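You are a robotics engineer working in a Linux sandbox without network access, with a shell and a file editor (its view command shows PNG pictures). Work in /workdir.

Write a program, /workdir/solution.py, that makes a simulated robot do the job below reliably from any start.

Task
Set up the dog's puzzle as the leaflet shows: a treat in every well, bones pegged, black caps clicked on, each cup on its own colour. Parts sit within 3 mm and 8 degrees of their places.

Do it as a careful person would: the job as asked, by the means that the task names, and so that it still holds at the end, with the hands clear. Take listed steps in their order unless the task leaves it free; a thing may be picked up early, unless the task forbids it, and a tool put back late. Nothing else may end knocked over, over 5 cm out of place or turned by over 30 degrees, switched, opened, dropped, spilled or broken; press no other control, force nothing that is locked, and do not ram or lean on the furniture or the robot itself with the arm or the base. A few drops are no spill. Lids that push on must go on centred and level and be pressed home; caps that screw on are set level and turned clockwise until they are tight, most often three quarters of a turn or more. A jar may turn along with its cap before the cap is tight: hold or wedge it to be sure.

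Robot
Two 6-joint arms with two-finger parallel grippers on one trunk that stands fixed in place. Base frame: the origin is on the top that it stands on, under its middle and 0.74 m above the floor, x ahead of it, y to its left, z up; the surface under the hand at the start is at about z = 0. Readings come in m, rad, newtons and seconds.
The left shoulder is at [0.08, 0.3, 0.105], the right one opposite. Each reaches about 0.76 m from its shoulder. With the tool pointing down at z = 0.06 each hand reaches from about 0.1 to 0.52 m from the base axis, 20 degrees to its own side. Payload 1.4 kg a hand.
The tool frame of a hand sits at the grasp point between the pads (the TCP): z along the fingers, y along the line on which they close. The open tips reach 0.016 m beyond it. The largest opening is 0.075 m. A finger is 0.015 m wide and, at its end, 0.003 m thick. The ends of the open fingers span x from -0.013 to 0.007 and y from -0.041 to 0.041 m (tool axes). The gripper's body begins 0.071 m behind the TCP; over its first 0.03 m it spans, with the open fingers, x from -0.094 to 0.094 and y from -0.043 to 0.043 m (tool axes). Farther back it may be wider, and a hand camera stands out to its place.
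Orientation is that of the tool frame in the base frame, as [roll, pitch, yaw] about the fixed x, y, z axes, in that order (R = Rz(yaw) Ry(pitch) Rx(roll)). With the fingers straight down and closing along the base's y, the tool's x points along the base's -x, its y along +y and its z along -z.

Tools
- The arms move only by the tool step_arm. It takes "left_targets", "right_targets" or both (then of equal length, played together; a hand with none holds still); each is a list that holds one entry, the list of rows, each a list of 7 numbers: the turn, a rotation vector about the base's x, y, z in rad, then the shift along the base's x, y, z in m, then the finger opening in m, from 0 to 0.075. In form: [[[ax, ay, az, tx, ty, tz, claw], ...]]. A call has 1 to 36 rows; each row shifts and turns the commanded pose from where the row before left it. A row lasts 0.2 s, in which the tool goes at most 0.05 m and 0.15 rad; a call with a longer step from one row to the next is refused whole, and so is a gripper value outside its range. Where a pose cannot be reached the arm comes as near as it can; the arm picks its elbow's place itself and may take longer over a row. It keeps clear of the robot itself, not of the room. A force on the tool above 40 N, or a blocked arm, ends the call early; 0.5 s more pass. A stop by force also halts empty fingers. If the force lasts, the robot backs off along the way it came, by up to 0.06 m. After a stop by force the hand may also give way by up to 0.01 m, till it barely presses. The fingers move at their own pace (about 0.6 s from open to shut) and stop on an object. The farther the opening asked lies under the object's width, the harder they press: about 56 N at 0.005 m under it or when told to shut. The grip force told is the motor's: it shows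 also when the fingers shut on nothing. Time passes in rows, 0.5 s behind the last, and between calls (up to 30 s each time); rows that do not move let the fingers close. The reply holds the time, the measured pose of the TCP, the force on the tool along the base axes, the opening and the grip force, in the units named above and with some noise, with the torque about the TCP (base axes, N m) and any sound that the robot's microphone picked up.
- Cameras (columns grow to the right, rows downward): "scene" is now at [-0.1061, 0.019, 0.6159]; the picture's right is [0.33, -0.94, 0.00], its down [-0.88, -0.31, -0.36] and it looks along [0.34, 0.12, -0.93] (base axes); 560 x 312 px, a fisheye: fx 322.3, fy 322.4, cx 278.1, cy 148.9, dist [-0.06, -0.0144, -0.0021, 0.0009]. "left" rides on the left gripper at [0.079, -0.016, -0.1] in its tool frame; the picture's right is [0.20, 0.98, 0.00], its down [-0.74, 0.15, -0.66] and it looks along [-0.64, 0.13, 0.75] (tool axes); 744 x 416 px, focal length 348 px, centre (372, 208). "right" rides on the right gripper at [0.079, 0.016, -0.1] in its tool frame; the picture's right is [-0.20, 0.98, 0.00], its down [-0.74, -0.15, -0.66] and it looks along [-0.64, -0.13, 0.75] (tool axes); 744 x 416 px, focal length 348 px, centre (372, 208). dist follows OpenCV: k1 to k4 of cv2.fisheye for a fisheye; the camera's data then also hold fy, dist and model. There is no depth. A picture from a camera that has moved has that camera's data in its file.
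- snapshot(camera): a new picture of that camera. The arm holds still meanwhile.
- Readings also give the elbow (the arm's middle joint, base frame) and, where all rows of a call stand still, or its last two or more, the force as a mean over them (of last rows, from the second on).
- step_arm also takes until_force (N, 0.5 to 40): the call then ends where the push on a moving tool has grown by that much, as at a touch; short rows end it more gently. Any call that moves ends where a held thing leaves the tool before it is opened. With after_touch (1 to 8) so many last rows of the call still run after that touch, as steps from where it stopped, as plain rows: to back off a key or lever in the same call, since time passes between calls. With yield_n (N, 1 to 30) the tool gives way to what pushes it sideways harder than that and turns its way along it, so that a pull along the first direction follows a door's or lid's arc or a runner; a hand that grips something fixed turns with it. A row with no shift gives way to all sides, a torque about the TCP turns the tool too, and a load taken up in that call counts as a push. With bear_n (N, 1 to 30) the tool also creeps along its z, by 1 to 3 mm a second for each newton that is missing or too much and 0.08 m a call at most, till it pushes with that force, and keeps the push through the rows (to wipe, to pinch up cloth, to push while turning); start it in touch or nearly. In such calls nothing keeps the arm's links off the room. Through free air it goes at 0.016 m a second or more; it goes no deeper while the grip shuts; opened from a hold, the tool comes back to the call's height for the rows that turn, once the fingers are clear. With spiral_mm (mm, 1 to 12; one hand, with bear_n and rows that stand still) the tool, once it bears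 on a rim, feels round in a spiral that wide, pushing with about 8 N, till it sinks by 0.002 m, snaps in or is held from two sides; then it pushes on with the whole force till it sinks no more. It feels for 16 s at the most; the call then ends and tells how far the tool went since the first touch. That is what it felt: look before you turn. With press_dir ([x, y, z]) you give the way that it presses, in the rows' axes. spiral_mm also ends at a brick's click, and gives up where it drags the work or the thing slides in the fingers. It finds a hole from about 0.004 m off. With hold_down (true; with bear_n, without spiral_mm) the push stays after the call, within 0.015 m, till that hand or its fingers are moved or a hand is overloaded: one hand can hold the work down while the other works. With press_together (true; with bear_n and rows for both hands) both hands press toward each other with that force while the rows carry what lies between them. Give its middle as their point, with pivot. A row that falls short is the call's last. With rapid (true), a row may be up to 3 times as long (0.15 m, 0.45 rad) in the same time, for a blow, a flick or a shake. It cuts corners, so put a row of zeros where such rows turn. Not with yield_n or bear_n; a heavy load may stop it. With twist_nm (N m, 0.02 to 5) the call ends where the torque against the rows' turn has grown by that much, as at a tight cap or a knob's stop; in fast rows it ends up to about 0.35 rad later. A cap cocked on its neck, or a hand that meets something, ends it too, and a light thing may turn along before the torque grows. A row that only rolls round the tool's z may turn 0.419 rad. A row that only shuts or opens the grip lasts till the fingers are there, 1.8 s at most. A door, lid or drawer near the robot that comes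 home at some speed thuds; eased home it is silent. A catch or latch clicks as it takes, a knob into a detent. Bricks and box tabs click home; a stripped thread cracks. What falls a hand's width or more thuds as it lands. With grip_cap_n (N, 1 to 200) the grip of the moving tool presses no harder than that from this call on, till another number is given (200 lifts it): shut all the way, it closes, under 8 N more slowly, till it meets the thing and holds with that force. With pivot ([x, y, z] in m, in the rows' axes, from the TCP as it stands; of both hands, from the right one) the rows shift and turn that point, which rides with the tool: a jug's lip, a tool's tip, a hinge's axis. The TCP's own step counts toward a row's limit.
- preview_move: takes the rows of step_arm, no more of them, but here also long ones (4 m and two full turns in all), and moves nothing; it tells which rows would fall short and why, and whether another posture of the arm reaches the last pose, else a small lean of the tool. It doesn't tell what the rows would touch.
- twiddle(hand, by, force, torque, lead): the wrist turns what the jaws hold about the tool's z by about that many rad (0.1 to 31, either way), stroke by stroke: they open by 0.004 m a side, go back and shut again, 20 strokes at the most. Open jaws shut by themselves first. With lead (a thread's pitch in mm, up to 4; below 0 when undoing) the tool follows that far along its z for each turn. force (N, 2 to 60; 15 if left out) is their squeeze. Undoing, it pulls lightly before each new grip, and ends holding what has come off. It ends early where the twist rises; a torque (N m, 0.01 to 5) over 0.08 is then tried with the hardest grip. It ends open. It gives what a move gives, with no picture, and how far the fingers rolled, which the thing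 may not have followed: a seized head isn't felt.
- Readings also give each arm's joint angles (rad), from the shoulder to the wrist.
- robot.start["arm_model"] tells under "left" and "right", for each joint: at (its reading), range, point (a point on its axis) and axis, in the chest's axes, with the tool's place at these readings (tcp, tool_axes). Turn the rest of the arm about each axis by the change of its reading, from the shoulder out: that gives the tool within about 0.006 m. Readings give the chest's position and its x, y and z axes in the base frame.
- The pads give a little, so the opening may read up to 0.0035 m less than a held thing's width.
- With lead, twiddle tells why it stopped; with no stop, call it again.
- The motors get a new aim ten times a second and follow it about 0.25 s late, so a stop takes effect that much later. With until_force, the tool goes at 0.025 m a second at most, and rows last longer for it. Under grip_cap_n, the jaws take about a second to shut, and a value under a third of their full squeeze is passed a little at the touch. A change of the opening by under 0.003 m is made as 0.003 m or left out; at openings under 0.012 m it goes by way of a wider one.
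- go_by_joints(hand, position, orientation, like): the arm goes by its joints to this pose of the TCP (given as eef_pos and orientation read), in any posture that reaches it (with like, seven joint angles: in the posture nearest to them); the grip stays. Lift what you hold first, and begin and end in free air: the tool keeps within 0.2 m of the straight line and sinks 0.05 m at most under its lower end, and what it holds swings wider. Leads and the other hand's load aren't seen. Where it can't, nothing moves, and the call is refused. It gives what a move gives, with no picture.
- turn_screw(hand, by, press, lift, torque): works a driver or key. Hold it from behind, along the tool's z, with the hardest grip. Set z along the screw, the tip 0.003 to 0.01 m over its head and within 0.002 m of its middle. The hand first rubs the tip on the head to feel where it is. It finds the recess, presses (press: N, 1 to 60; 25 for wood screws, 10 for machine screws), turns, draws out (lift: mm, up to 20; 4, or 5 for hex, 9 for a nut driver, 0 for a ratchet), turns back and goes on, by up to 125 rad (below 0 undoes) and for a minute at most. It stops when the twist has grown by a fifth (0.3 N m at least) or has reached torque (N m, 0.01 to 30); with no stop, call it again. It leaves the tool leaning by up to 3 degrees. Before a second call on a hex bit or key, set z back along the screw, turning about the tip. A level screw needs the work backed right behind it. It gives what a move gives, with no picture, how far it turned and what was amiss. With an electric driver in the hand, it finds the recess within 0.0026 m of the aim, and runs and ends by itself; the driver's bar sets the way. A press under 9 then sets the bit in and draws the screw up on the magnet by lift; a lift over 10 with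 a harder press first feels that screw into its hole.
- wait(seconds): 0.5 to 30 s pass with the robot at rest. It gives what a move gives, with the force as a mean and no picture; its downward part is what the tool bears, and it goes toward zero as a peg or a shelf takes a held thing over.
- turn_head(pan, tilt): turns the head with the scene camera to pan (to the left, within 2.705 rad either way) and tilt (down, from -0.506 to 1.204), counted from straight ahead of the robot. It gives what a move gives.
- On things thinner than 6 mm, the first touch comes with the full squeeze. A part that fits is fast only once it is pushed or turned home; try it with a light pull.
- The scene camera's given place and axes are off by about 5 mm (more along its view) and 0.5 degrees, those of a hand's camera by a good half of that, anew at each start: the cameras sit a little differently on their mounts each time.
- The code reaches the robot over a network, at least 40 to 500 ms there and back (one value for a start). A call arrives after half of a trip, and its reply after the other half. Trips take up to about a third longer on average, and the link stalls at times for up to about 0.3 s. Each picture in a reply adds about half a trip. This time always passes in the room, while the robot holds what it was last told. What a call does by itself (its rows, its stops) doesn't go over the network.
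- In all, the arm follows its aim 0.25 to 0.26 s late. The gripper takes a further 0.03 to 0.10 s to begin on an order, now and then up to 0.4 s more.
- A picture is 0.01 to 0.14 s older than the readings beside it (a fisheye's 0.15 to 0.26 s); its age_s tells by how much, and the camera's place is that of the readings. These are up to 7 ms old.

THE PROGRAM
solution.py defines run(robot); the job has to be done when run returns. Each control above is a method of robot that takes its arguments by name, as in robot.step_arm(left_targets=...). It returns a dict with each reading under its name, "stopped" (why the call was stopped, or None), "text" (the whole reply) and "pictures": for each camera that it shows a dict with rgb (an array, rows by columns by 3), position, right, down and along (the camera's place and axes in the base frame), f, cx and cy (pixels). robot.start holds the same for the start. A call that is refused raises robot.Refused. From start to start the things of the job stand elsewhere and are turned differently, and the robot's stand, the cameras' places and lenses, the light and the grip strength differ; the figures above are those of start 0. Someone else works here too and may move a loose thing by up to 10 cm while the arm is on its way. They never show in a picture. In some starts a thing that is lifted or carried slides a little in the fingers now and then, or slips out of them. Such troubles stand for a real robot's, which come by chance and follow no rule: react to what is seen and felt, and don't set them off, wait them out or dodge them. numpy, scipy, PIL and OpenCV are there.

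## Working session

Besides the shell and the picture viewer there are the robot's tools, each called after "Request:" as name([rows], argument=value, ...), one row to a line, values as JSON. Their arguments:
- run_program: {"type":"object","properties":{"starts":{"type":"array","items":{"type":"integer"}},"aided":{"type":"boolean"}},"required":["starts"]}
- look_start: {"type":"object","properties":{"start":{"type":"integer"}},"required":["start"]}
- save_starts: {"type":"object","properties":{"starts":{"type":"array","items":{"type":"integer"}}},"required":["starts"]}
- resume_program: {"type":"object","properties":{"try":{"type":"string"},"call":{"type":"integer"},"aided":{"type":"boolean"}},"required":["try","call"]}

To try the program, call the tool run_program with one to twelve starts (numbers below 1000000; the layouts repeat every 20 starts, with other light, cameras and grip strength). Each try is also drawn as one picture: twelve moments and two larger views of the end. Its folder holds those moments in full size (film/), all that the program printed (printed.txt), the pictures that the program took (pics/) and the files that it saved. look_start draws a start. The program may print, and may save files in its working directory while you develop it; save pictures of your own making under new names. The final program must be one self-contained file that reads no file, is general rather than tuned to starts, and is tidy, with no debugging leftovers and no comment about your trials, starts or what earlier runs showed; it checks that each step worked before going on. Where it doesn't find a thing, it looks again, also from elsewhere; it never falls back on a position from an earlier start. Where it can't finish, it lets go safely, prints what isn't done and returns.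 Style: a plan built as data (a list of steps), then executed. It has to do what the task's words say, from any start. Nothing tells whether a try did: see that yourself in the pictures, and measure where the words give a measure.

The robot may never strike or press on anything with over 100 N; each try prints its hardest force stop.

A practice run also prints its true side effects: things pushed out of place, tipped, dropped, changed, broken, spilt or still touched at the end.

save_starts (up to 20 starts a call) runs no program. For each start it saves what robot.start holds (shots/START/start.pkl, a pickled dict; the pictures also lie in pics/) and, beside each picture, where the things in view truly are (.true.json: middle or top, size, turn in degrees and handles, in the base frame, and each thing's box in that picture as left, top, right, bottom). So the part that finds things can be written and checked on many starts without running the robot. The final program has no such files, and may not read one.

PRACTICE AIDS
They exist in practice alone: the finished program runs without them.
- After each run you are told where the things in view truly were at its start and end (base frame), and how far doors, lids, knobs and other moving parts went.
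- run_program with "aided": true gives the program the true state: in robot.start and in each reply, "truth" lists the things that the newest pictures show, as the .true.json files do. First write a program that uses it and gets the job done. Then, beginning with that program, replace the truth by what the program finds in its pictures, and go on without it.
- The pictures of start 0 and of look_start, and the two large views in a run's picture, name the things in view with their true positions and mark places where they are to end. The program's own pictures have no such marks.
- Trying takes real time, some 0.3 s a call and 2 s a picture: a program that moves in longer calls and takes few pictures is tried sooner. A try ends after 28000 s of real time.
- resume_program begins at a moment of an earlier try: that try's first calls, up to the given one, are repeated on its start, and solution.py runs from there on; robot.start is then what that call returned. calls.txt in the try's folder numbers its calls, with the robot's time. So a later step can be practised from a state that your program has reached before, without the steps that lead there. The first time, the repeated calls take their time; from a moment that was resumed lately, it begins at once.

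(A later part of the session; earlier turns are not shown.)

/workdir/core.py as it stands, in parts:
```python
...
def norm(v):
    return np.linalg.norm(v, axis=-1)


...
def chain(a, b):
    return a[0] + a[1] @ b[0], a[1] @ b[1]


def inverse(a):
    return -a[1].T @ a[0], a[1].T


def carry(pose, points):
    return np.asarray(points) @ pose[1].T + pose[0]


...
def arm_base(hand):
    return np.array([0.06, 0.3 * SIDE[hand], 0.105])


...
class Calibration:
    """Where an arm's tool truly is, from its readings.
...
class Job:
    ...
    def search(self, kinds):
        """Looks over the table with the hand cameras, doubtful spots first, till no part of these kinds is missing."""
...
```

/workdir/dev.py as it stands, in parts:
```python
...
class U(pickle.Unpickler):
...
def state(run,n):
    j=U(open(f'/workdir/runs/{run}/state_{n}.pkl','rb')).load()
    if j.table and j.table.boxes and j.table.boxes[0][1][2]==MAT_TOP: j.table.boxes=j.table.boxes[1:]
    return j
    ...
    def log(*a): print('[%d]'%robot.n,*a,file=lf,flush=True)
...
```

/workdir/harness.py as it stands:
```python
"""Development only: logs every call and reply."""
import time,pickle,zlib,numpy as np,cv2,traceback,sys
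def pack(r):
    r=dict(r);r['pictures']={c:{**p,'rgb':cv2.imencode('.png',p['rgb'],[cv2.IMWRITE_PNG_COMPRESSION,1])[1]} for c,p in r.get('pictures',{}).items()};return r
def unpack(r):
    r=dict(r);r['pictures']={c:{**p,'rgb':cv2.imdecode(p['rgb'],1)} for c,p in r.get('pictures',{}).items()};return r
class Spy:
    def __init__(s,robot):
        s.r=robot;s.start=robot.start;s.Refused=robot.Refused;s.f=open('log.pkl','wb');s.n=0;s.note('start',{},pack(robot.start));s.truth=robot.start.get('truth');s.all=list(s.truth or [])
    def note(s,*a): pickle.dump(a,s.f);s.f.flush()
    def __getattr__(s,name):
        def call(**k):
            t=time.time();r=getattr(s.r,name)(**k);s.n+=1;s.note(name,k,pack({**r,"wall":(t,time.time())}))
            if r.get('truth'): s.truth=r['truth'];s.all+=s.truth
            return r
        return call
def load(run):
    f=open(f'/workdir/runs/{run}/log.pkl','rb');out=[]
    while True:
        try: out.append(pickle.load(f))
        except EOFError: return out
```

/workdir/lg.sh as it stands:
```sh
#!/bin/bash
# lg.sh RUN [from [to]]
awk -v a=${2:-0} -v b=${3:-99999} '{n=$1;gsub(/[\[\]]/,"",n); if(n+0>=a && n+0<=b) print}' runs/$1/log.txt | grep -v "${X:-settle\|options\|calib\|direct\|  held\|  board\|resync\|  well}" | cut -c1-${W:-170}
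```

View /workdir/v/b.png

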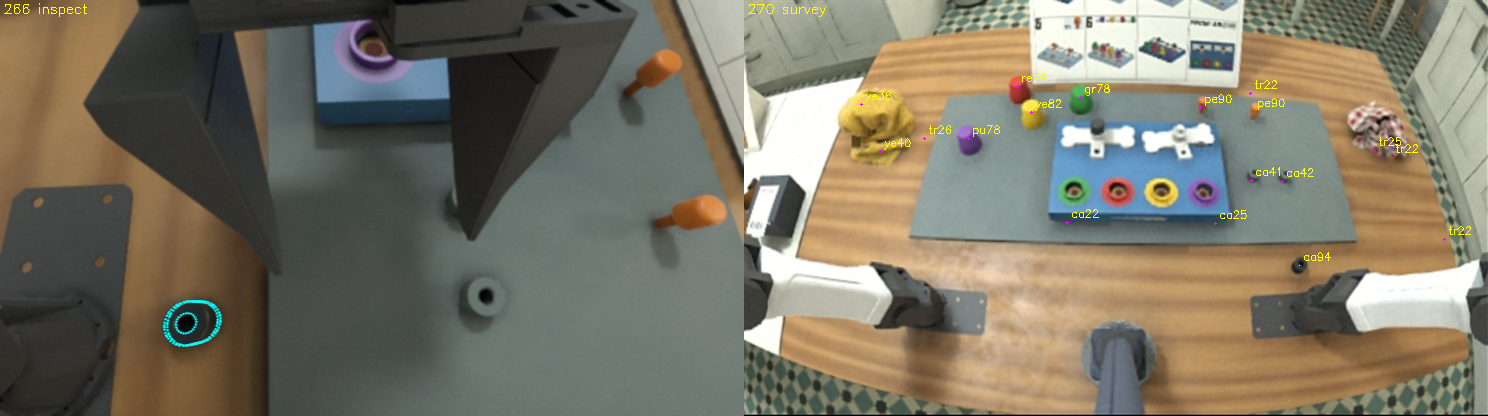

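```bash
cd /workdir; cat > t31.py <<'E'
from dev import *
import glob
E=[]
for r in sorted(glob.glob('runs/02[016]_*')):
    r=r[5:];S=sorted(int(f.split('_')[-1][:-4]) for f in glob.glob(f'runs/{r}/state_*.pkl'))
    job=state(r,S[-1]);b=job.board[0]
    B=(np.array([.306 if b[0]>.28 else .256,min((-.03,.27,-.23,-.28,.02,.07,-.08),key=lambda y:abs(y-b[1])),.039]),np.eye(3))
    W=chain(job.board,inverse(B));o=''
    for a in job.arms:
        if len(a.calibration.sightings)<4: continue
        t=(carry(W,arm_base(a.hand))-arm_base(a.hand))*1000;s=a.calibration.values[Calibration.STAND]*1000
        o+=f' {a.hand} true {t[:2]} est {s[:2]}';E.append([*t[:2],*(t-s)[:2]])
    if '026' in r: print(r,o)
E=np.array(E);print(len(E),'rms',np.sqrt((E**2).mean(0)),'mean',E.mean(0),'max',np.abs(E).max(0))
E
python3 t31.py
```

```text
026_start115  left true [ 7.7 -0.9] est [17.5  3.1] right true [ 5.  -0.9] est [14.1 -2.8]
026_start129  left true [-4.9  1.4] est [-13.7  -3.5] right true [-8.6  1.4] est [-2.2  2.3]
026_start139  left true [1.9 0.9] est [ 4.5 -0.1] right true [1.6 0.9] est [3.2 5.6]
026_start143  left true [-8.6  8.5] est [-16.5   3.6] right true [-6.7  8.5] est [-6.7 10.3]
026_start147  left true [-3.3  5.7] est [-10.4   3.5] right true [-2.   5.7] est [1.3 6.8]
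026_start160  left true [1.  7.1] est [-8.5  4.6] right true [7.7 7.1] est [2.2 6.6]
026_start166  left true [-1.3  5. ] est [7.  3.1]
026_start174  left true [ 3.5 -0.4] est [ 9.6 -4.9] right true [-4.2 -0.4] est [-17.    3.6]
026_start176  left true [11.4 -2. ] est [30.2 -3.5] right true [10.6 -2. ] est [-2.   2.3]
026_start201  left true [-2.  -7.3] est [-10.8  -7.9] right true [-9.8 -7.3] est [-25.7  -2.8]
026_start210  left true [-1.2  2. ] est [-21.8  -0.1] right true [-2.9  2. ] est [-11.5  -1.7]
026_start213  left true [-5.4  1.8] est [-18.3   2.6] right true [-12.1   1.9] est [-14.7   1.9]
68 rms [5.4 4.6 9.8 2.8] mean [-0.1  1.7  3.5  0.2] max [12.1  9.6 20.6  5.9]
```

```bash
cd /workdir; n=$(grep "== treat 8" runs/026_start174/log.txt | head -1 | sed 's/^\[\([0-9]*\)\].*/\1/'); X="settle\|options\|calib\|  held\|  board\|resync\|  well\|truth" ./lg.sh 026_start174 $n | awk '/== bone 1/{s=1} /== cap 1/{s=0} /== cap 2/{exit} !s' | head -120
```

```text
[234] == treat 8 cpu 69
[234]   way 6.36 after 26 [('l', 30, [205, 119])]
[234]   way 6.36 after 2 [('l', 30, [205, 119])]
[235] !! treat 8: the left arm stopped: out of reach
[241] == treat 8 cpu 74
[241]   way 11.69 after 26 [('l', 31, [205, 119])]
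[241]   way 11.69 after 3 [('l', 31, [205, 119])]
[244]   seen treat 0.77 [114.  221.8  11.2] tilt 88 moved [-2.7  1.1 -6.8]
[244]   way inf after 4 []
[244]   way 7.29 after 97 [('r', 53, [339, -180]), ('r', 24, [205, 119])]
[249]   seen treat 0.97 [117.1 222.5  11. ] tilt 89 moved [ 3.2  0.6 -0.1]
[249]   way inf after 4 []
[249]   way 10.66 after 101 [('l', 46, [279, 219]), ('l', 35, [205, 119])]
[254]   seen treat 0.79 [112.7 222.2  11.2] tilt 88 moved [-4.4 -0.3  0.2]
[254]   way inf after 3 []
[254]   way 7.58 after 99 [('r', 53, [339, -180]), ('r', 24, [205, 119])]
[258] !! treat 8: the right arm stopped: out of reach
[264] == treat 8 cpu 93
[264]   way 9.61 after 26 [('l', 28, [205, 119])]
[264]   way 9.61 after 2 [('l', 28, [205, 119])]
[267]   seen treat 0.78 [112.9 221.9  11.1] tilt 90 moved [-4.8 -2.1  2.1]
[267]   way inf after 4 []
[267]   way 13.97 after 104 [('l', 47, [279, 219]), ('l', 35, [205, 119])]
[267]   take left grasp 47 cost 11.99 q [0.3 0.1 2.3 1.3 1.4 0.3]
[273]   grip gap 20.3 in hand [-0.5 -1.4 15.3] 6.0
[274] !! treat 8: the left arm stopped: out of reach
[287] == treat 8 cpu 104
[287]   way 0.01 after 1 [('l', 35, [205, 119])]
[289]   seen treat 1.04 [280.3 223.8  18. ] tilt 0 moved [-4.9  1.   0. ]
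[289]   way -0.69 after 1 [('l', 35, [205, 119])]
[289]   take left grasp 35 cost -0.69 q [0.3 0.  2.  1.1 1.5 0.1]
[292]   grip gap 20.0 in hand [-2.3 -0.  14.4] 8.6
[296]   miss 1.5
[355] == cap 1 cpu 117
[355]   way 1.94 after 18 [('l', 38, [308, 84])]
[360]   seen cap 0.85 [  53.4 -157.7    9.1] tilt 0 moved [ 4.9 -2.9  0.1]
[360]   way 1.82 after 18 [('l', 38, [308, 84])]
[360]   take left grasp 38 cost 1.82 q [1.6 0.6 1.3 1.  1.6 0.1]
[362] !! cap 1: the left arm stopped: out of reach
[369] == cap 1 cpu 123
[369]   way 1.97 after 18 [('l', 39, [308, 84])]
[372]   seen cap 0.94 [  52.6 -157.     9.1] tilt 0 moved [ 4.1 -2.2  0.1]
[372]   way 2.35 after 18 [('l', 40, [308, 84])]
[372]   take left grasp 40 cost 2.35 q [ 1.6  0.5  1.4  0.8  1.5 -0.2]
[375] !! cap 1: the left arm stopped: out of reach
[382] == cap 1 cpu 130
[382]   way 2.97 after 18 [('l', 31, [308, 84])]
[384] !! cap 1: the left arm stopped: out of reach
[390] == cap 1 cpu 136
[390]   way 3.99 after 18 [('l', 32, [308, 84])]
[390]   way 3.99 after 15 [('l', 32, [308, 84])]
[393]   seen cap 0.47 [  54.1 -158.9    9.4] tilt 2 moved [ 3.5 -2.1  0.4]
[393]   way 4.47 after 18 [('l', 33, [308, 84])]
[393]   way 4.47 after 18 [('l', 33, [308, 84])]
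[393]   take left grasp 33 cost 4.47 q [ 1.8  0.6  1.4  1.1  1.8 -1.8]
[398]   grip gap 23.0 in hand [-1.4 -0.1 12.7] 35.8
[402]   seated bone 1 0.71 327 [-0.   1.   1.2] [0.  0.7 0.5]
[402]   miss 2.0
[406]   seated bone 1 0.63 380 [-0.   1.1  0.9] [-0.1  0.7  0.6]
[406]   miss 1.1
[410]   seated bone 1 0.66 369 [-0.2  0.9  2. ] [ 0.7 -0.4  0.4]
[410]   miss 0.8
[410]    short [-0.   0.7 13. ]
[411]    bear 4.0 {} [-0.7 -2.2  4.6] []
[411]    then  [ 0.8 -0.1 -1.8]
[411]    short [ 0.8 -0.1 -1.8]
[412]    bear 20.0 {} [-2.5 -3.4 18.4] []
[412]    then  [-0.1 -0.5 -5.8]
[412]    short [-0.1 -0.5 -5.8]
[413]    bear 28.0 {} [-6.5 -3.1 26.8] ['heard: snap']
[413]    then  [-1.5  0.8 -8.3]
[413]    short [-1.5  0.8 -8.3]
[414]    bear 1.0 {} [-3.7  1.7  4.1] []
[414]    then  [-0.1  0.2 -4.9]
[418]   seated cap 1 0.84 74 [0.5 1.3 1.8] [ 0.2 -0.  -0.9]
```

```bash
cd /workdir; cat rp.py; python3 - <<'E'
from harness import load
L=load('026_start174')
for i,(n,k,r) in enumerate(L):
    t=r.get('text','')
    if 'out of reach' in t: print(i,n,[l for l in t.split('\n') if 'reach' in l], r['left_eef_pos'],r['right_eef_pos'])
E
```

```text
"""rp.py RUN n [n...] : call and reply text"""
import sys,numpy as np
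from harness import load
np.set_printoptions(precision=3,suppress=True,linewidth=170)
L=load(sys.argv[1])
for n in sys.argv[2:]:
    name,k,r=L[int(n)]
    print('---',n,name,{a:(np.array(b[0]).sum(0).round(3).tolist(),len(b[0])) if a.endswith('targets') else b for a,b in k.items()})
    t=r['text'];i=t.find('time:')
    print(t[:i].strip()[:700]);print(t.split('head pan, tilt')[1].split('\n',1)[1:] if 'head pan' in t else '')
    for h in('left','right'):
        if h+'_eef_pos' in r: print(h,r[h+'_eef_pos'],r[h+'_joint angles'],r[h+'_force'],r[h+'_finger_gap'])
235 step_arm ["left hand out of reach, approached as far as the arm can: row 18 (row 18: the arm would meet the robot's body; short by 0.003 m and 0.017 rad)"] [0.126, 0.2238, 0.0629] [-0.2371, -0.5728, 0.2462]
258 step_arm ["right hand out of reach, approached as far as the arm can: row 11 (row 11: the arm would meet the robot's body; short by 0.003 m and 0.017 rad)"] [-0.2374, 0.5744, 0.2461] [0.1196, 0.1918, 0.0683]
274 step_arm ["left hand out of reach, approached as far as the arm can: row 3 (row 3: the arm would meet the robot's body; short by 0.004 m and 0.0 rad)"] [0.1159, 0.2218, 0.0328] [-0.2411, -0.5728, 0.245]
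275 step_arm ["left hand out of reach, approached as far as the arm can: row 1 (row 1: the arm would meet the robot's body; short by 0.007 m and 0.0 rad)"] [0.115, 0.222, 0.0334] [-0.2411, -0.5728, 0.245]
362 step_arm ["left hand out of reach, approached as far as the arm can: row 5 (row 5: the arm would meet the robot's body; short by 0.005 m and 0.0 rad)"] [0.0434, -0.1569, 0.0357] [-0.2412, -0.5759, 0.2472]
375 step_arm ["left hand out of reach, approached as far as the arm can: row 2 (row 2: the arm would meet the robot's body; short by 0.007 m and 0.0 rad)"] [0.0464, -0.1544, 0.0374] [-0.241, -0.5756, 0.2478]
384 step_arm ["left hand out of reach, approached as far as the arm can: row 28 (row 28: the arm would meet the robot's body; short by 0.003 m and 0.017 rad)"] [0.0316, -0.1526, 0.0725] [-0.2407, -0.5754, 0.2478]
```

```bash
cd /workdir; n=$(grep "== peg 1" runs/026_start115/log.txt | head -1 | sed 's/^\[\([0-9]*\)\].*/\1/'); W=130 X="settle\|options\|calib\|  board\|resync\|  well\|short\|way" ./lg.sh 026_start115 $n | head -110
```

```text
[383] == peg 1 cpu 102
[385]     truth-found [-3.2  4.1 -0.1] tilt 0
[385]   seen peg 0.77 [ 373.2 -456.1   28.1] tilt 1 moved [-6.6  5.7  0.1]
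[385]   take right grasp 35 cost -0.36 q [-0.5  0.3  1.6  1.   1.6  0. ]
[388]   grip gap 16.4 in hand [-1.9  0.4 19.1] 25.0
[390]     truth-found [-4.4  3.1 -0.2] tilt 1
[390]   held 0.75 [-0.4  0.3  0.8] [-1.8 -0.8  0.1]
[392]     truth-found [-5.4  1.5  0.2] tilt 1
[392]   held 0.49 [ 0.   0.1 -0.5] [-0.9 -0.6 -0.2]
[392]   seated bone 1 0.63 374 [-0.6  0.2  1.7] [ 0.1 -0.   0. ]
[392]     truth-found [-4.6  0.8 -1.6] tilt 0 yaw 0.2
[392]   miss 2.2
[396]     truth-found [-4.7  0.5 -1.5] tilt 2
[396]   held 0.47 [ 0.3 -0.  -0.9] [ 0.9 -2.5  0.2]
[396]   seated bone 1 0.60 342 [-0.6  0.2  1.6] [0.2 0.  0.2]
[396]     truth-found [-3.7  0.7 -1.6] tilt 0 yaw -0.0
[396]   miss 1.9
[401]     truth-found [-4.8  1.3 -1.2] tilt 4
[401]   held 0.45 [ 0.2 -0.1 -0.5] [ 1.9 -0.4  0.3]
[401]   seated bone 1 0.61 320 [-0.5  0.2  1.6] [0.2 0.1 0.1]
[401]     truth-found [-3.8  1.4 -1.5] tilt 0 yaw 0.1
[401]   miss 0.3
[402]    bear 4.0 {} [ 1.1 -0.5  6.9] []
[402]    then  [0.7 1.6 8.7]
[403]    bear 7.0 {} [ 1.4 -0.4  8.5] []
[403]    then  [0.7 1.6 8.4]
[407]     truth-found [-4.   1.5 -2.3] tilt 5
[407]   held 0.50 [ 0.5 -0.  -0.5] [0.2 1.  0. ]
[407]   seated bone 1 0.64 359 [-1.3  0.5  1.6] [ 0.  -0.  -0.3]
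[407]     truth-found [-4.4  0.7 -1.6] tilt 0 yaw 0.5
[407]   miss 2.7
[412]     truth-found [-4.   1.  -2.7] tilt 3
[412]   held 0.54 [-0.1 -0.1 -0.1] [ 1.2 -2.   0.2]
[412]   seated bone 1 0.57 332 [-1.4  0.4  1.5] [ 0.1  0.1 -0.2]
[412]     truth-found [-4.1  0.5 -1.7] tilt 0 yaw 0.4
[412]   miss 2.0
[417]     truth-found [-3.8  0.6 -1.4] tilt 6
[417]   held 0.46 [-0.1 -0.   0.1] [ 0.3 -1.2  0. ]
[417]   seated bone 1 0.58 314 [-1.4  0.4  1.6] [ 0.2  0.  -0.2]
[417]     truth-found [-3.8  0.4 -1.4] tilt 0 yaw 0.4
[417]   miss 0.7
[418]    bear 4.0 {} [ 1.1 -0.5  5.5] []
[418]    then  [ 1.6 -0.3  9.5]
[419]    bear 7.0 {} [1.8 0.3 8.3] []
[419]    then  [ 1.6 -0.3  9.2]
[423]     truth-found [-3.8  1.4 -1.6] tilt 6
[423]   held 0.45 [ 0.1  0.1 -0.1] [-1.1  1.2 -0.2]
[423]   seated bone 1 0.62 352 [-1.5  0.4  1.8] [-0.   0.1 -1.3]
[423]     truth-found [-3.9  1.2 -1.6] tilt 0 yaw 0.5
[423]   miss 2.1
[426]     truth-found [-4.1  1.4 -2.9] tilt 5
[426]   held 0.54 [ 0.2 -0.1 -0.4] [ 0.9 -0.3  0.2]
[426]   seated bone 1 0.64 318 [-1.5  0.3  1.6] [ 0.2  0.1 -1.2]
[426]     truth-found [-3.9  2.1 -1.7] tilt 0 yaw 0.5
[426]   miss 0.8
[427]    bear 4.0 {} [ 0.7 -0.3  5.5] []
[427]    then  [ 1.3  1.3 10.6]
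[428]    bear 7.0 {} [ 1.  -0.8  7.8] []
[428]    then  [ 1.1  0.9 10. ]
[432]     truth-found [-4.4  1.3 -2.5] tilt 5
[432]   held 0.45 [ 0.1  0.1 -0.2] [-0.6 -0.7 -0.2]
[432]   seated bone 1 0.63 355 [-1.5  0.1  1.7] [-0.1  0.1 -2.6]
[432]     truth-found [-4.2  1.  -1.8] tilt 0 yaw 0.9
[432]   miss 2.0
[435]     truth-found [-4.2  2.  -2.1] tilt 6
[435]   held 0.46 [-0.2 -0.2  0.2] [ 1.2 -1.6  0.3]
[435]   seated bone 1 0.59 314 [-1.5 -0.   1.5] [ 0.1  0.  -2.4]
[435]     truth-found [-3.9  0.9 -1.3] tilt 0 yaw 0.7
[435]   miss 1.0
[436]    bear 4.0 {} [ 2.3 -0.2  6.3] []
[436]    then  [ 1.2  0.7 11.9]
[437]    bear 3.0 {} [1.3 1.8 4. ] []
[437]    then  [ 1.6 -0.5 12.2]
[438]    bear 7.0 {} [2.6 0.7 9.1] []
[438]    then  [ 1.6 -1.4 11. ]
[441] !! peg 1: the peg doesn't go in
[443]     truth-found [-4.7  1.1 -2.2] tilt 0
[443]   held 0.63 [0.1 0.3 1.4] [-2.   6.4 -0.2]
[454] == peg 1 cpu 110
[457]   seated peg 1 0.00 65 [0. 0. 0.] [0. 0. 0.]
[457]     truth-found [ -7.8 112.6 -18.5] tilt 0
[459]     truth-found [-5.   0.8 -0.1] tilt 0
[459]   seen peg 0.68 [ 278.  -101.8   28.1] tilt 1 moved [-5.   2.8  0.1]
[459]   take right grasp 35 cost -0.36 q [ 0.8  0.1  1.9  1.   1.6 -0. ]
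[463]   grip gap 16.4 in hand [-1.7 -0.4 19.1] 26.0
[465]     truth-found [-5.7 -0.1 -0.3] tilt 2
[465]   held 0.56 [-0.7  0.1  0.4] [-1. -0. -0.]
[467]     truth-found [-5.4  2.3  0.7] tilt 1
[467]   held 0.55 [-0.3  0.   0. ] [-0.6 -0.8 -0. ]
[467]   seated bone 1 0.60 389 [-1.4  0.2  1.6] [ 0.1  0.1 -1.7]
[467]     truth-found [-4.3  2.2 -1.5] tilt 0 yaw 0.0
[467]   miss 5.4
[470]     truth-found [-4.7  1.6  0.2] tilt 1
[470]   held 0.50 [ 0.2 -0.1 -0.7] [ 1.2 -2.9  0.2]
[470]   seated bone 1 0.60 338 [-1.5  0.3  1.5] [ 0.1  0.  -1.7]
[470]     truth-found [-4.   1.3 -1.4] tilt 0 yaw -0.2
[470]   miss 1.6
[473]     truth-found [-5.5  1.7 -0.7] tilt 4
[473]   held 0.58 [ 0.2 -0.1 -0.2] [1.8 0.5 0.2]
[473]   seated bone 1 0.63 307 [-1.4  0.2  1.5] [ 0.1  0.1 -1.7]
[473]     truth-found [-4.5  2.3 -1.5] tilt 0 yaw 0.0
[473]   miss 1.2
[476]    bear 4.0 {} [0.6 0.1 7.7] []
[476]    then  [1.9 0.8 9.3]
[477]    bear 7.0 {} [0.4 1.1 5.9] []
[477]    then  [ 2.  -0.8  6.2]
[481]     truth-found [-5.3  1.7 -0.3] tilt 4
[481]   held 0.56 [0.  0.2 0.5] [-1.1  2.5  0. ]
[481]   seated bone 1 0.65 366 [-1.3 -0.2  1.7] [-0.   0.1 -2.6]
[481]     truth-found [-4.6  1.6 -1.7] tilt 0 yaw -0.0
```

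```bash
cd /workdir; cat > t32.py <<'E'
"""true tilt of the held part at first and last look of each line-up"""
import glob,re,sys,collections,numpy as np
R=collections.defaultdict(list)
for f in sorted(sum([glob.glob('/workdir/runs/%s/log.txt'%g) for g in sys.argv[1:]],[])):
    run=f.split('/')[-2];cur=None;T=[];tilt=None;fresh=False;pend=None
    for l in open(f):
        m=re.match(r'\[(\d+)\] +(.*)',l)
        if not m: continue
        n,t=int(m[1]),m[2]
        if t.startswith('=='): cur=t[3:].split(' cpu')[0];kind='cup' if 'cup' in cur else cur.split()[0]
        elif t.startswith('truth-found'): tilt=int(re.search(r'tilt (\d+)',t)[1])
        elif t.startswith('take'): T=[];fresh=True
        elif t.startswith('held'): ht=min(tilt,180-tilt) if tilt is not None else -1
        elif t.startswith('miss'): T.append(ht)
        elif t.startswith('short') and T: pend=[run[4:],n,fresh,T,[]];R[kind].append(pend);T=[];fresh=False
        if t.startswith('then'): pend[4].append(float(t[t.index('[')+1:-1].split()[2]))
for k,v in R.items():
    a=np.array([(p[3][0],p[3][-1],p[4][0],p[4][-1]) for p in v if p[2]])
    print(k,len(a),'first %.1f last %.1f'%tuple(a[:,:2].mean(0)),'hist first',np.bincount(np.int32(a[:,0]).clip(0,8)),'last',np.bincount(np.int32(a[:,1]).clip(0,8)),'first push short>4.5:',(a[:,2]>4.5).sum(),'end short>3.5:',(a[:,3]>3.5).sum())
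    if k=='peg':
        for p in v:
            if p[2] and p[4][0]>3.5: print('   ',*p)
E
python3 t32.py '021_*'; python3 t32.py '026_*'; FULL= KIND=peg python3 kv.py 026_start115 held 388 440
```

```text
bone 23 first 0.7 last 0.4 hist first [11 11  0  0  0  1] last [16  6  0  1] first push short>4.5: 1 end short>3.5: 1
cap 22 first 1.1 last 1.6 hist first [8 7 4 3] last [8 2 5 4 3] first push short>4.5: 0 end short>3.5: 0
peg 23 first 1.5 last 1.2 hist first [ 0 13  9  1] last [10  8  2  0  1  1  1] first push short>4.5: 3 end short>3.5: 3
    start26 364 True [2, 3, 6] [16.8, 16.1]
    start26 407 True [2, 1, 4] [16.7, 16.3]
    start33 348 True [1, 5, 5] [16.3, 15.9]
cup 46 first 1.2 last 1.6 hist first [ 8 22 14  2] last [ 1 23 20  1  0  0  0  1] first push short>4.5: 10 end short>3.5: 11
bone 24 first 0.5 last 0.5 hist first [12 11  1] last [12 12] first push short>4.5: 0 end short>3.5: 0
cap 24 first 0.8 last 1.2 hist first [16  2  3  2  0  0  1] last [16  1  3  0  2  1  0  0  1] first push short>4.5: 0 end short>3.5: 0
peg 31 first 1.2 last 1.6 hist first [ 4 18  9] last [10 10  1  4  5  0  1] first push short>4.5: 9 end short>3.5: 9
    start115 401 True [1, 2, 4] [8.7, 8.4]
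    start115 475 True [1, 1, 4] [9.3, 6.2]
    start115 550 True [0, 3, 4] [6.3, 5.4]
    start115 617 True [1, 0, 3] [5.0, 4.7]
    start115 687 True [1, 1, 3] [5.7, 5.1]
    start115 753 True [1, 1, 4] [6.7, 6.7, 6.4]
    start115 835 True [2, 1, 3] [6.5, 6.3]
    start115 901 True [2, 1, 3] [6.6, 6.1]
    start139 352 True [1, 3, 6] [16.6, 16.0]
cup 44 first 1.3 last 1.8 hist first [ 5 20 18  1] last [ 0 16 24  3  0  1] first push short>4.5: 1 end short>3.5: 1
```

View /workdir/v/b.png

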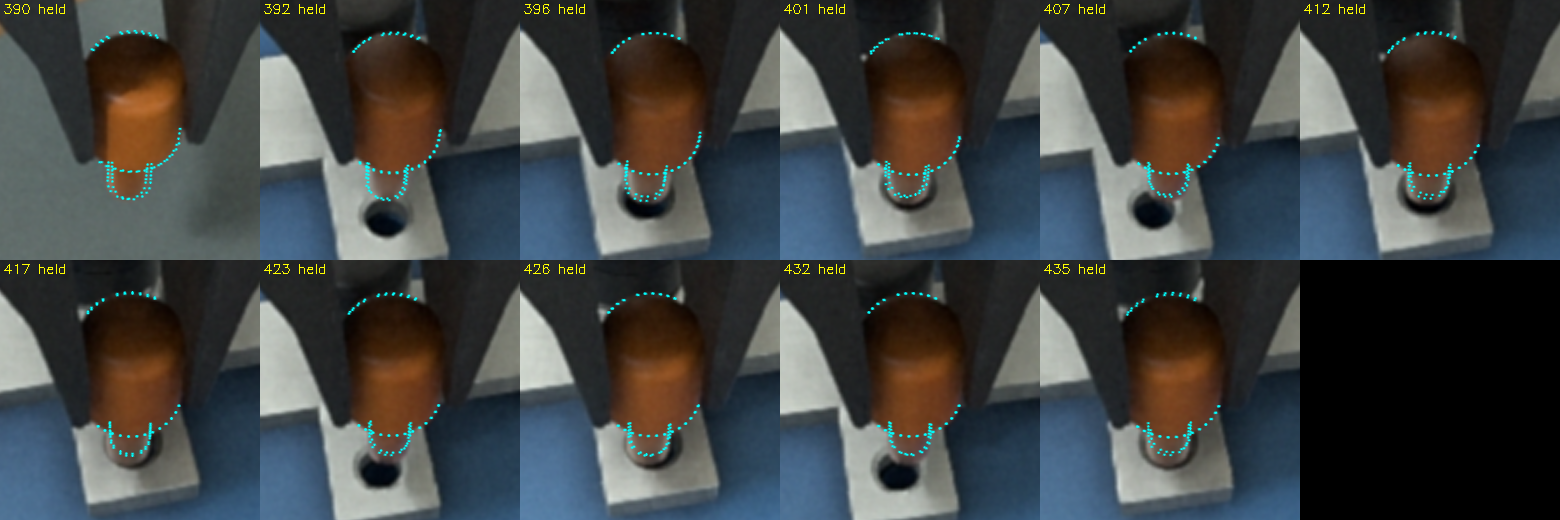

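```bash
cd /workdir; cat > t33.py <<'E'
import glob,re,sys,collections,numpy as np
np.set_printoptions(precision=1,suppress=True,linewidth=170)
R=collections.defaultdict(list)
for f in sorted(sum([glob.glob('/workdir/runs/%s/log.txt'%g) for g in sys.argv[1:]],[])):
    run=f.split('/')[-2];k=0;pushed=False;tilt=None
    for l in open(f):
        m=re.match(r'\[(\d+)\] +(.*)',l)
        if not m: continue
        n,t=int(m[1]),m[2]
        if t.startswith('=='): cur=t[3:].split(' cpu')[0];kind='cup' if 'cup' in cur else cur.split()[0]
        elif t.startswith('truth-found'): tilt=int(re.search(r'tilt (\d+)',t)[1])
        elif t.startswith('take'): k=0;pushed=False
        elif t.startswith('bear'): pushed=True
        elif t.startswith('held') and not pushed:
            a=np.array(re.sub(r'[\[\]]',' ',t[5:]).split(),float);R[kind,min(k,2)].append(a)
            if k and (np.linalg.norm(a[1:4])>1.6 or np.linalg.norm(a[4:])>5) and kind!='treat': print(run,n,cur,'look',k,a[0],a[1:4],a[4:],'true tilt',tilt)
            k+=1
for k in sorted(R): a=np.array(R[k]);print(k,len(a),'score %.2f'%np.median(a[:,0]),'median',np.median(a[:,1:],0),'p80 abs',np.percentile(np.abs(a[:,1:]),80,axis=0))
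E
python3 t33.py '021_*' '026_*'
```

```text
021_start21 281 cap 2 look 1 0.76 [ 0.8 -0.1 -1.4] [ 0.8 -1.9  1.4] true tilt 0
021_start21 373 purple cup look 1 0.4 [ 1.4 -0.1  2. ] [ 0.9 -0.5 -0. ] true tilt 1
021_start25 398 purple cup look 2 0.34 [-0.4  0.  -0.6] [ 0.1 -6.1  0. ] true tilt 7
021_start26 312 cap 2 look 2 0.83 [-1.8 -0.1 -0.6] [  0.4 -25.4   0.3] true tilt 0
021_start26 435 purple cup look 1 0.26 [-0.2  0.3  1.6] [ 0.7 -1.3 -0.2] true tilt 0
021_start33 527 green cup look 1 0.53 [ 0.3 -0.   3.4] [-0.2  0.2  0.3] true tilt 1
021_start34 214 bone 1 look 1 0.5 [0.1 0.  0.1] [ 1.4 -0.3  4.8] true tilt 0
021_start34 278 cap 1 look 1 0.68 [ 1.1 -0.  -1.5] [-0.3  1.9  0.5] true tilt 0
021_start34 345 peg 1 look 1 0.72 [-1.5  0.2  1.1] [ 0.3  2.3 -0.1] true tilt 2
021_start35 301 cap 2 look 1 0.64 [ 2.  -0.2 -2.7] [3.1 2.1 3.5] true tilt 0
021_start39 343 purple cup look 1 0.35 [-0.6  0.3  1.6] [0.3 1.5 0.6] true tilt 1
021_start39 401 red cup look 1 0.33 [ 1.  -1.   4.2] [ 1.1 -0.7 -0.2] true tilt 0
021_start39 406 red cup look 2 0.4 [-2.3  0.7  5.9] [0.4 2.2 0.2] true tilt 1
026_start115 340 cap 2 look 1 0.85 [ 0.6  0.1 -1.6] [ 0.5 -4.3 -0.8] true tilt 105
026_start143 277 cap 2 look 1 0.67 [-1.4 -0.6 -0.1] [  2.4 -12.6   1.7] true tilt 0
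026_start147 225 bone 2 look 1 0.55 [0.4 0.1 6.7] [-0.5 -2.5  0. ] true tilt 2
026_start147 367 yellow cup look 1 0.5 [0.7 0.1 1.8] [0.5 0.3 0.2] true tilt 1
026_start174 316 bone 1 look 1 0.49 [-1.2  0.1  1.1] [-1.9  0.1 -4.4] true tilt 1
026_start176 238 cap 1 look 2 0.76 [0.1 0.1 1. ] [ 1.2 -6.3  0.8] true tilt 0
026_start176 391 green cup look 1 0.44 [-0.6 -0.   1.6] [ 0.3  1.1 -0.2] true tilt 2
026_start201 236 bone 2 look 2 0.12 [-1.1 -0.1 -1.2] [ 1.7 -1.6 -2.1] true tilt 1
('bone', 0) 48 score 0.57 median [-0.1  0.2  0.3  0.   0.4  0. ] p80 abs [0.7 0.4 0.7 0.5 0.6 0.3]
('bone', 1) 47 score 0.55 median [0.  0.  0.  0.  0.1 0. ] p80 abs [0.2 0.1 0.3 0.4 0.6 0.3]
('bone', 2) 61 score 0.56 median [0. 0. 0. 0. 0. 0.] p80 abs [0.1 0.  0.1 0.1 0.1 0.1]
('cap', 0) 55 score 0.88 median [ 0.1  0.2 -0.3  0.1  1.7  0. ] p80 abs [1.  0.3 1.4 0.6 3.2 0.3]
('cap', 1) 55 score 0.87 median [ 0.2  0.  -0.2  0.1  0.   0. ] p80 abs [0.4 0.1 0.6 0.5 1.9 0.3]
('cap', 2) 67 score 0.92 median [0.  0.  0.  0.  0.1 0. ] p80 abs [0.1 0.  0.2 0.4 0.8 0.2]
('cup', 0) 91 score 0.64 median [-0.3 -0.1  0.4  0.1  0.6 -0.1] p80 abs [0.6 0.2 0.9 0.7 0.9 0.6]
('cup', 1) 91 score 0.46 median [ 0.1  0.  -0.1  0.  -0.1  0. ] p80 abs [0.3 0.1 0.6 0.3 0.4 0.5]
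('cup', 2) 118 score 0.43 median [0. 0. 0. 0. 0. 0.] p80 abs [0.1 0.  0.2 0.1 0.4 0.3]
('peg', 0) 54 score 0.66 median [-0.7  0.1  1.1 -0.1 -0.1  0. ] p80 abs [0.9 0.3 1.9 1.6 0.8 0.3]
('peg', 1) 54 score 0.67 median [-0.2 -0.1  0.   0.1  0.5  0. ] p80 abs [0.4 0.2 0.6 0.7 1.3 0.2]
('peg', 2) 74 score 0.59 median [0.  0.  0.  0.1 0.4 0. ] p80 abs [0.2 0.1 0.4 0.7 1.8 0.2]
('treat', 0) 214 score 0.78 median [-0.7 -0.1  0.8  0.3  0.3 -0.1] p80 abs [1.3 0.2 1.5 1.  1.  0.6]
('treat', 1) 212 score 0.83 median [0.1 0.  0.  0.  0.3 0. ] p80 abs [0.5 0.1 0.6 0.5 0.7 0.3]
('treat', 2) 2 score 0.85 median [ 0.  -0.1 -0.1  0.1 -0.1 -0.1] p80 abs [0.  0.1 0.1 0.2 0.1 0.2]
```

```bash
cd /workdir; ls; wc -l src/*; cat build.sh; cat final.py
```

```text
X.pkl
__pycache__
bd.py
bfit.py
build.sh
bund.py
cam.py
ck.py
core.py
cp.py
cp2.py
cr.py
cr2.py
crop.py
dev.py
dim2.py
dims.py
ds.py
ed.py
err.py
err2.py
ev.py
ev2.py
ev3.py
ffit.py
final.py
g1.py
harness.py
hb.py
hc.py
hs.py
ins.py
jd.py
k0.py
k1.py
kin.py
kv.py
kv2.py
kv3.py
lay.py
lay2.py
lg.sh
lk.py
mont.py
nb.py
pics
pr.py
pr2.py
rm.py
rp.py
runs
selfm.py
shots
show.py
sl.py
solution.py
src
start0
surv.py
surv2.py
sv.py
sv2.py
t.py
t10.py
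t11.py
t12.py
t13.py
t14.py
t15.py
t16.py
t17.py
t18.py
t19.py
t2.py
t20.py
t21.py
t22.py
t23.py
t24.py
t25.py
t26.py
t27.py
t28.py
t29.py
t3.py
t30.py
t31.py
t32.py
t33.py
t4.py
t5.py
t6.py
t7.py
t8.py
t9.py
tab.py
tidy.py
tm.py
v
wr.py
x_close.py
x_full.py
x_gather.py
x_probe.py
x_survey.py
   196 src/a_geometry.py
   343 src/b_vision.py
   146 src/bb_shapes.py
   242 src/c_arm.py
   456 src/d_survey.py
    94 src/e_room.py
   264 src/f_moves.py
   686 src/g_job.py
  2427 total
#!/bin/bash
cd /workdir; cat $(LC_ALL=C ls src/*.py) > core.py
import ast,re,glob,subprocess,collections
subprocess.run('./build.sh')
parts=[open(f).read().strip('\n') for f in sorted(glob.glob('/workdir/src/*.py'))]
s='\n\n\n'.join(parts)+'\n'
s=''.join(l for l in s.splitlines(True) if not l.rstrip().endswith('#D'))
s=re.sub(r'\n{4,}','\n\n\n',s)
open('/workdir/tidy.py','w').write(s)
t=ast.parse(s)
words=collections.Counter(re.findall(r'[A-Za-z_][A-Za-z_0-9]*',re.sub(r'""".*?"""|#[^\n]*','',s,flags=re.S)))
names=set()
for n in ast.walk(t):
    if isinstance(n,(ast.FunctionDef,ast.ClassDef)): names.add(n.name)
    if isinstance(n,ast.Name) and isinstance(n.ctx,ast.Store): names.add(n.id)
    if isinstance(n,ast.Attribute) and isinstance(n.ctx,ast.Store): names.add(n.attr)
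    if isinstance(n,ast.alias): names.add(n.asname or n.name)
print('once:',[n for n in names if words[n]<2])
for f in ast.walk(t):
    if isinstance(f,ast.FunctionDef):
        st={n.id for n in ast.walk(f) if isinstance(n,ast.Name) and isinstance(n.ctx,ast.Store)}|{a.arg for a in f.args.args}
        ld={n.id for n in ast.walk(f) if isinstance(n,ast.Name) and isinstance(n.ctx,ast.Load)}
        if st-ld-{'_','self'}: print('unused in',f.name,st-ld-{'_','self'})
import core
print('colours',[c for c in core.COLOURS if s.count('"%s"'%c)<2])
L=s.splitlines();print(len(L),'lines; over 120:',sum(len(l)>120 for l in L),'over 130:',sum(len(l)>130 for l in L))
print([i for i,l in enumerate(L,1) if re.search(r'\b(log|keep)\(',l) and 'np.log' not in l])
```

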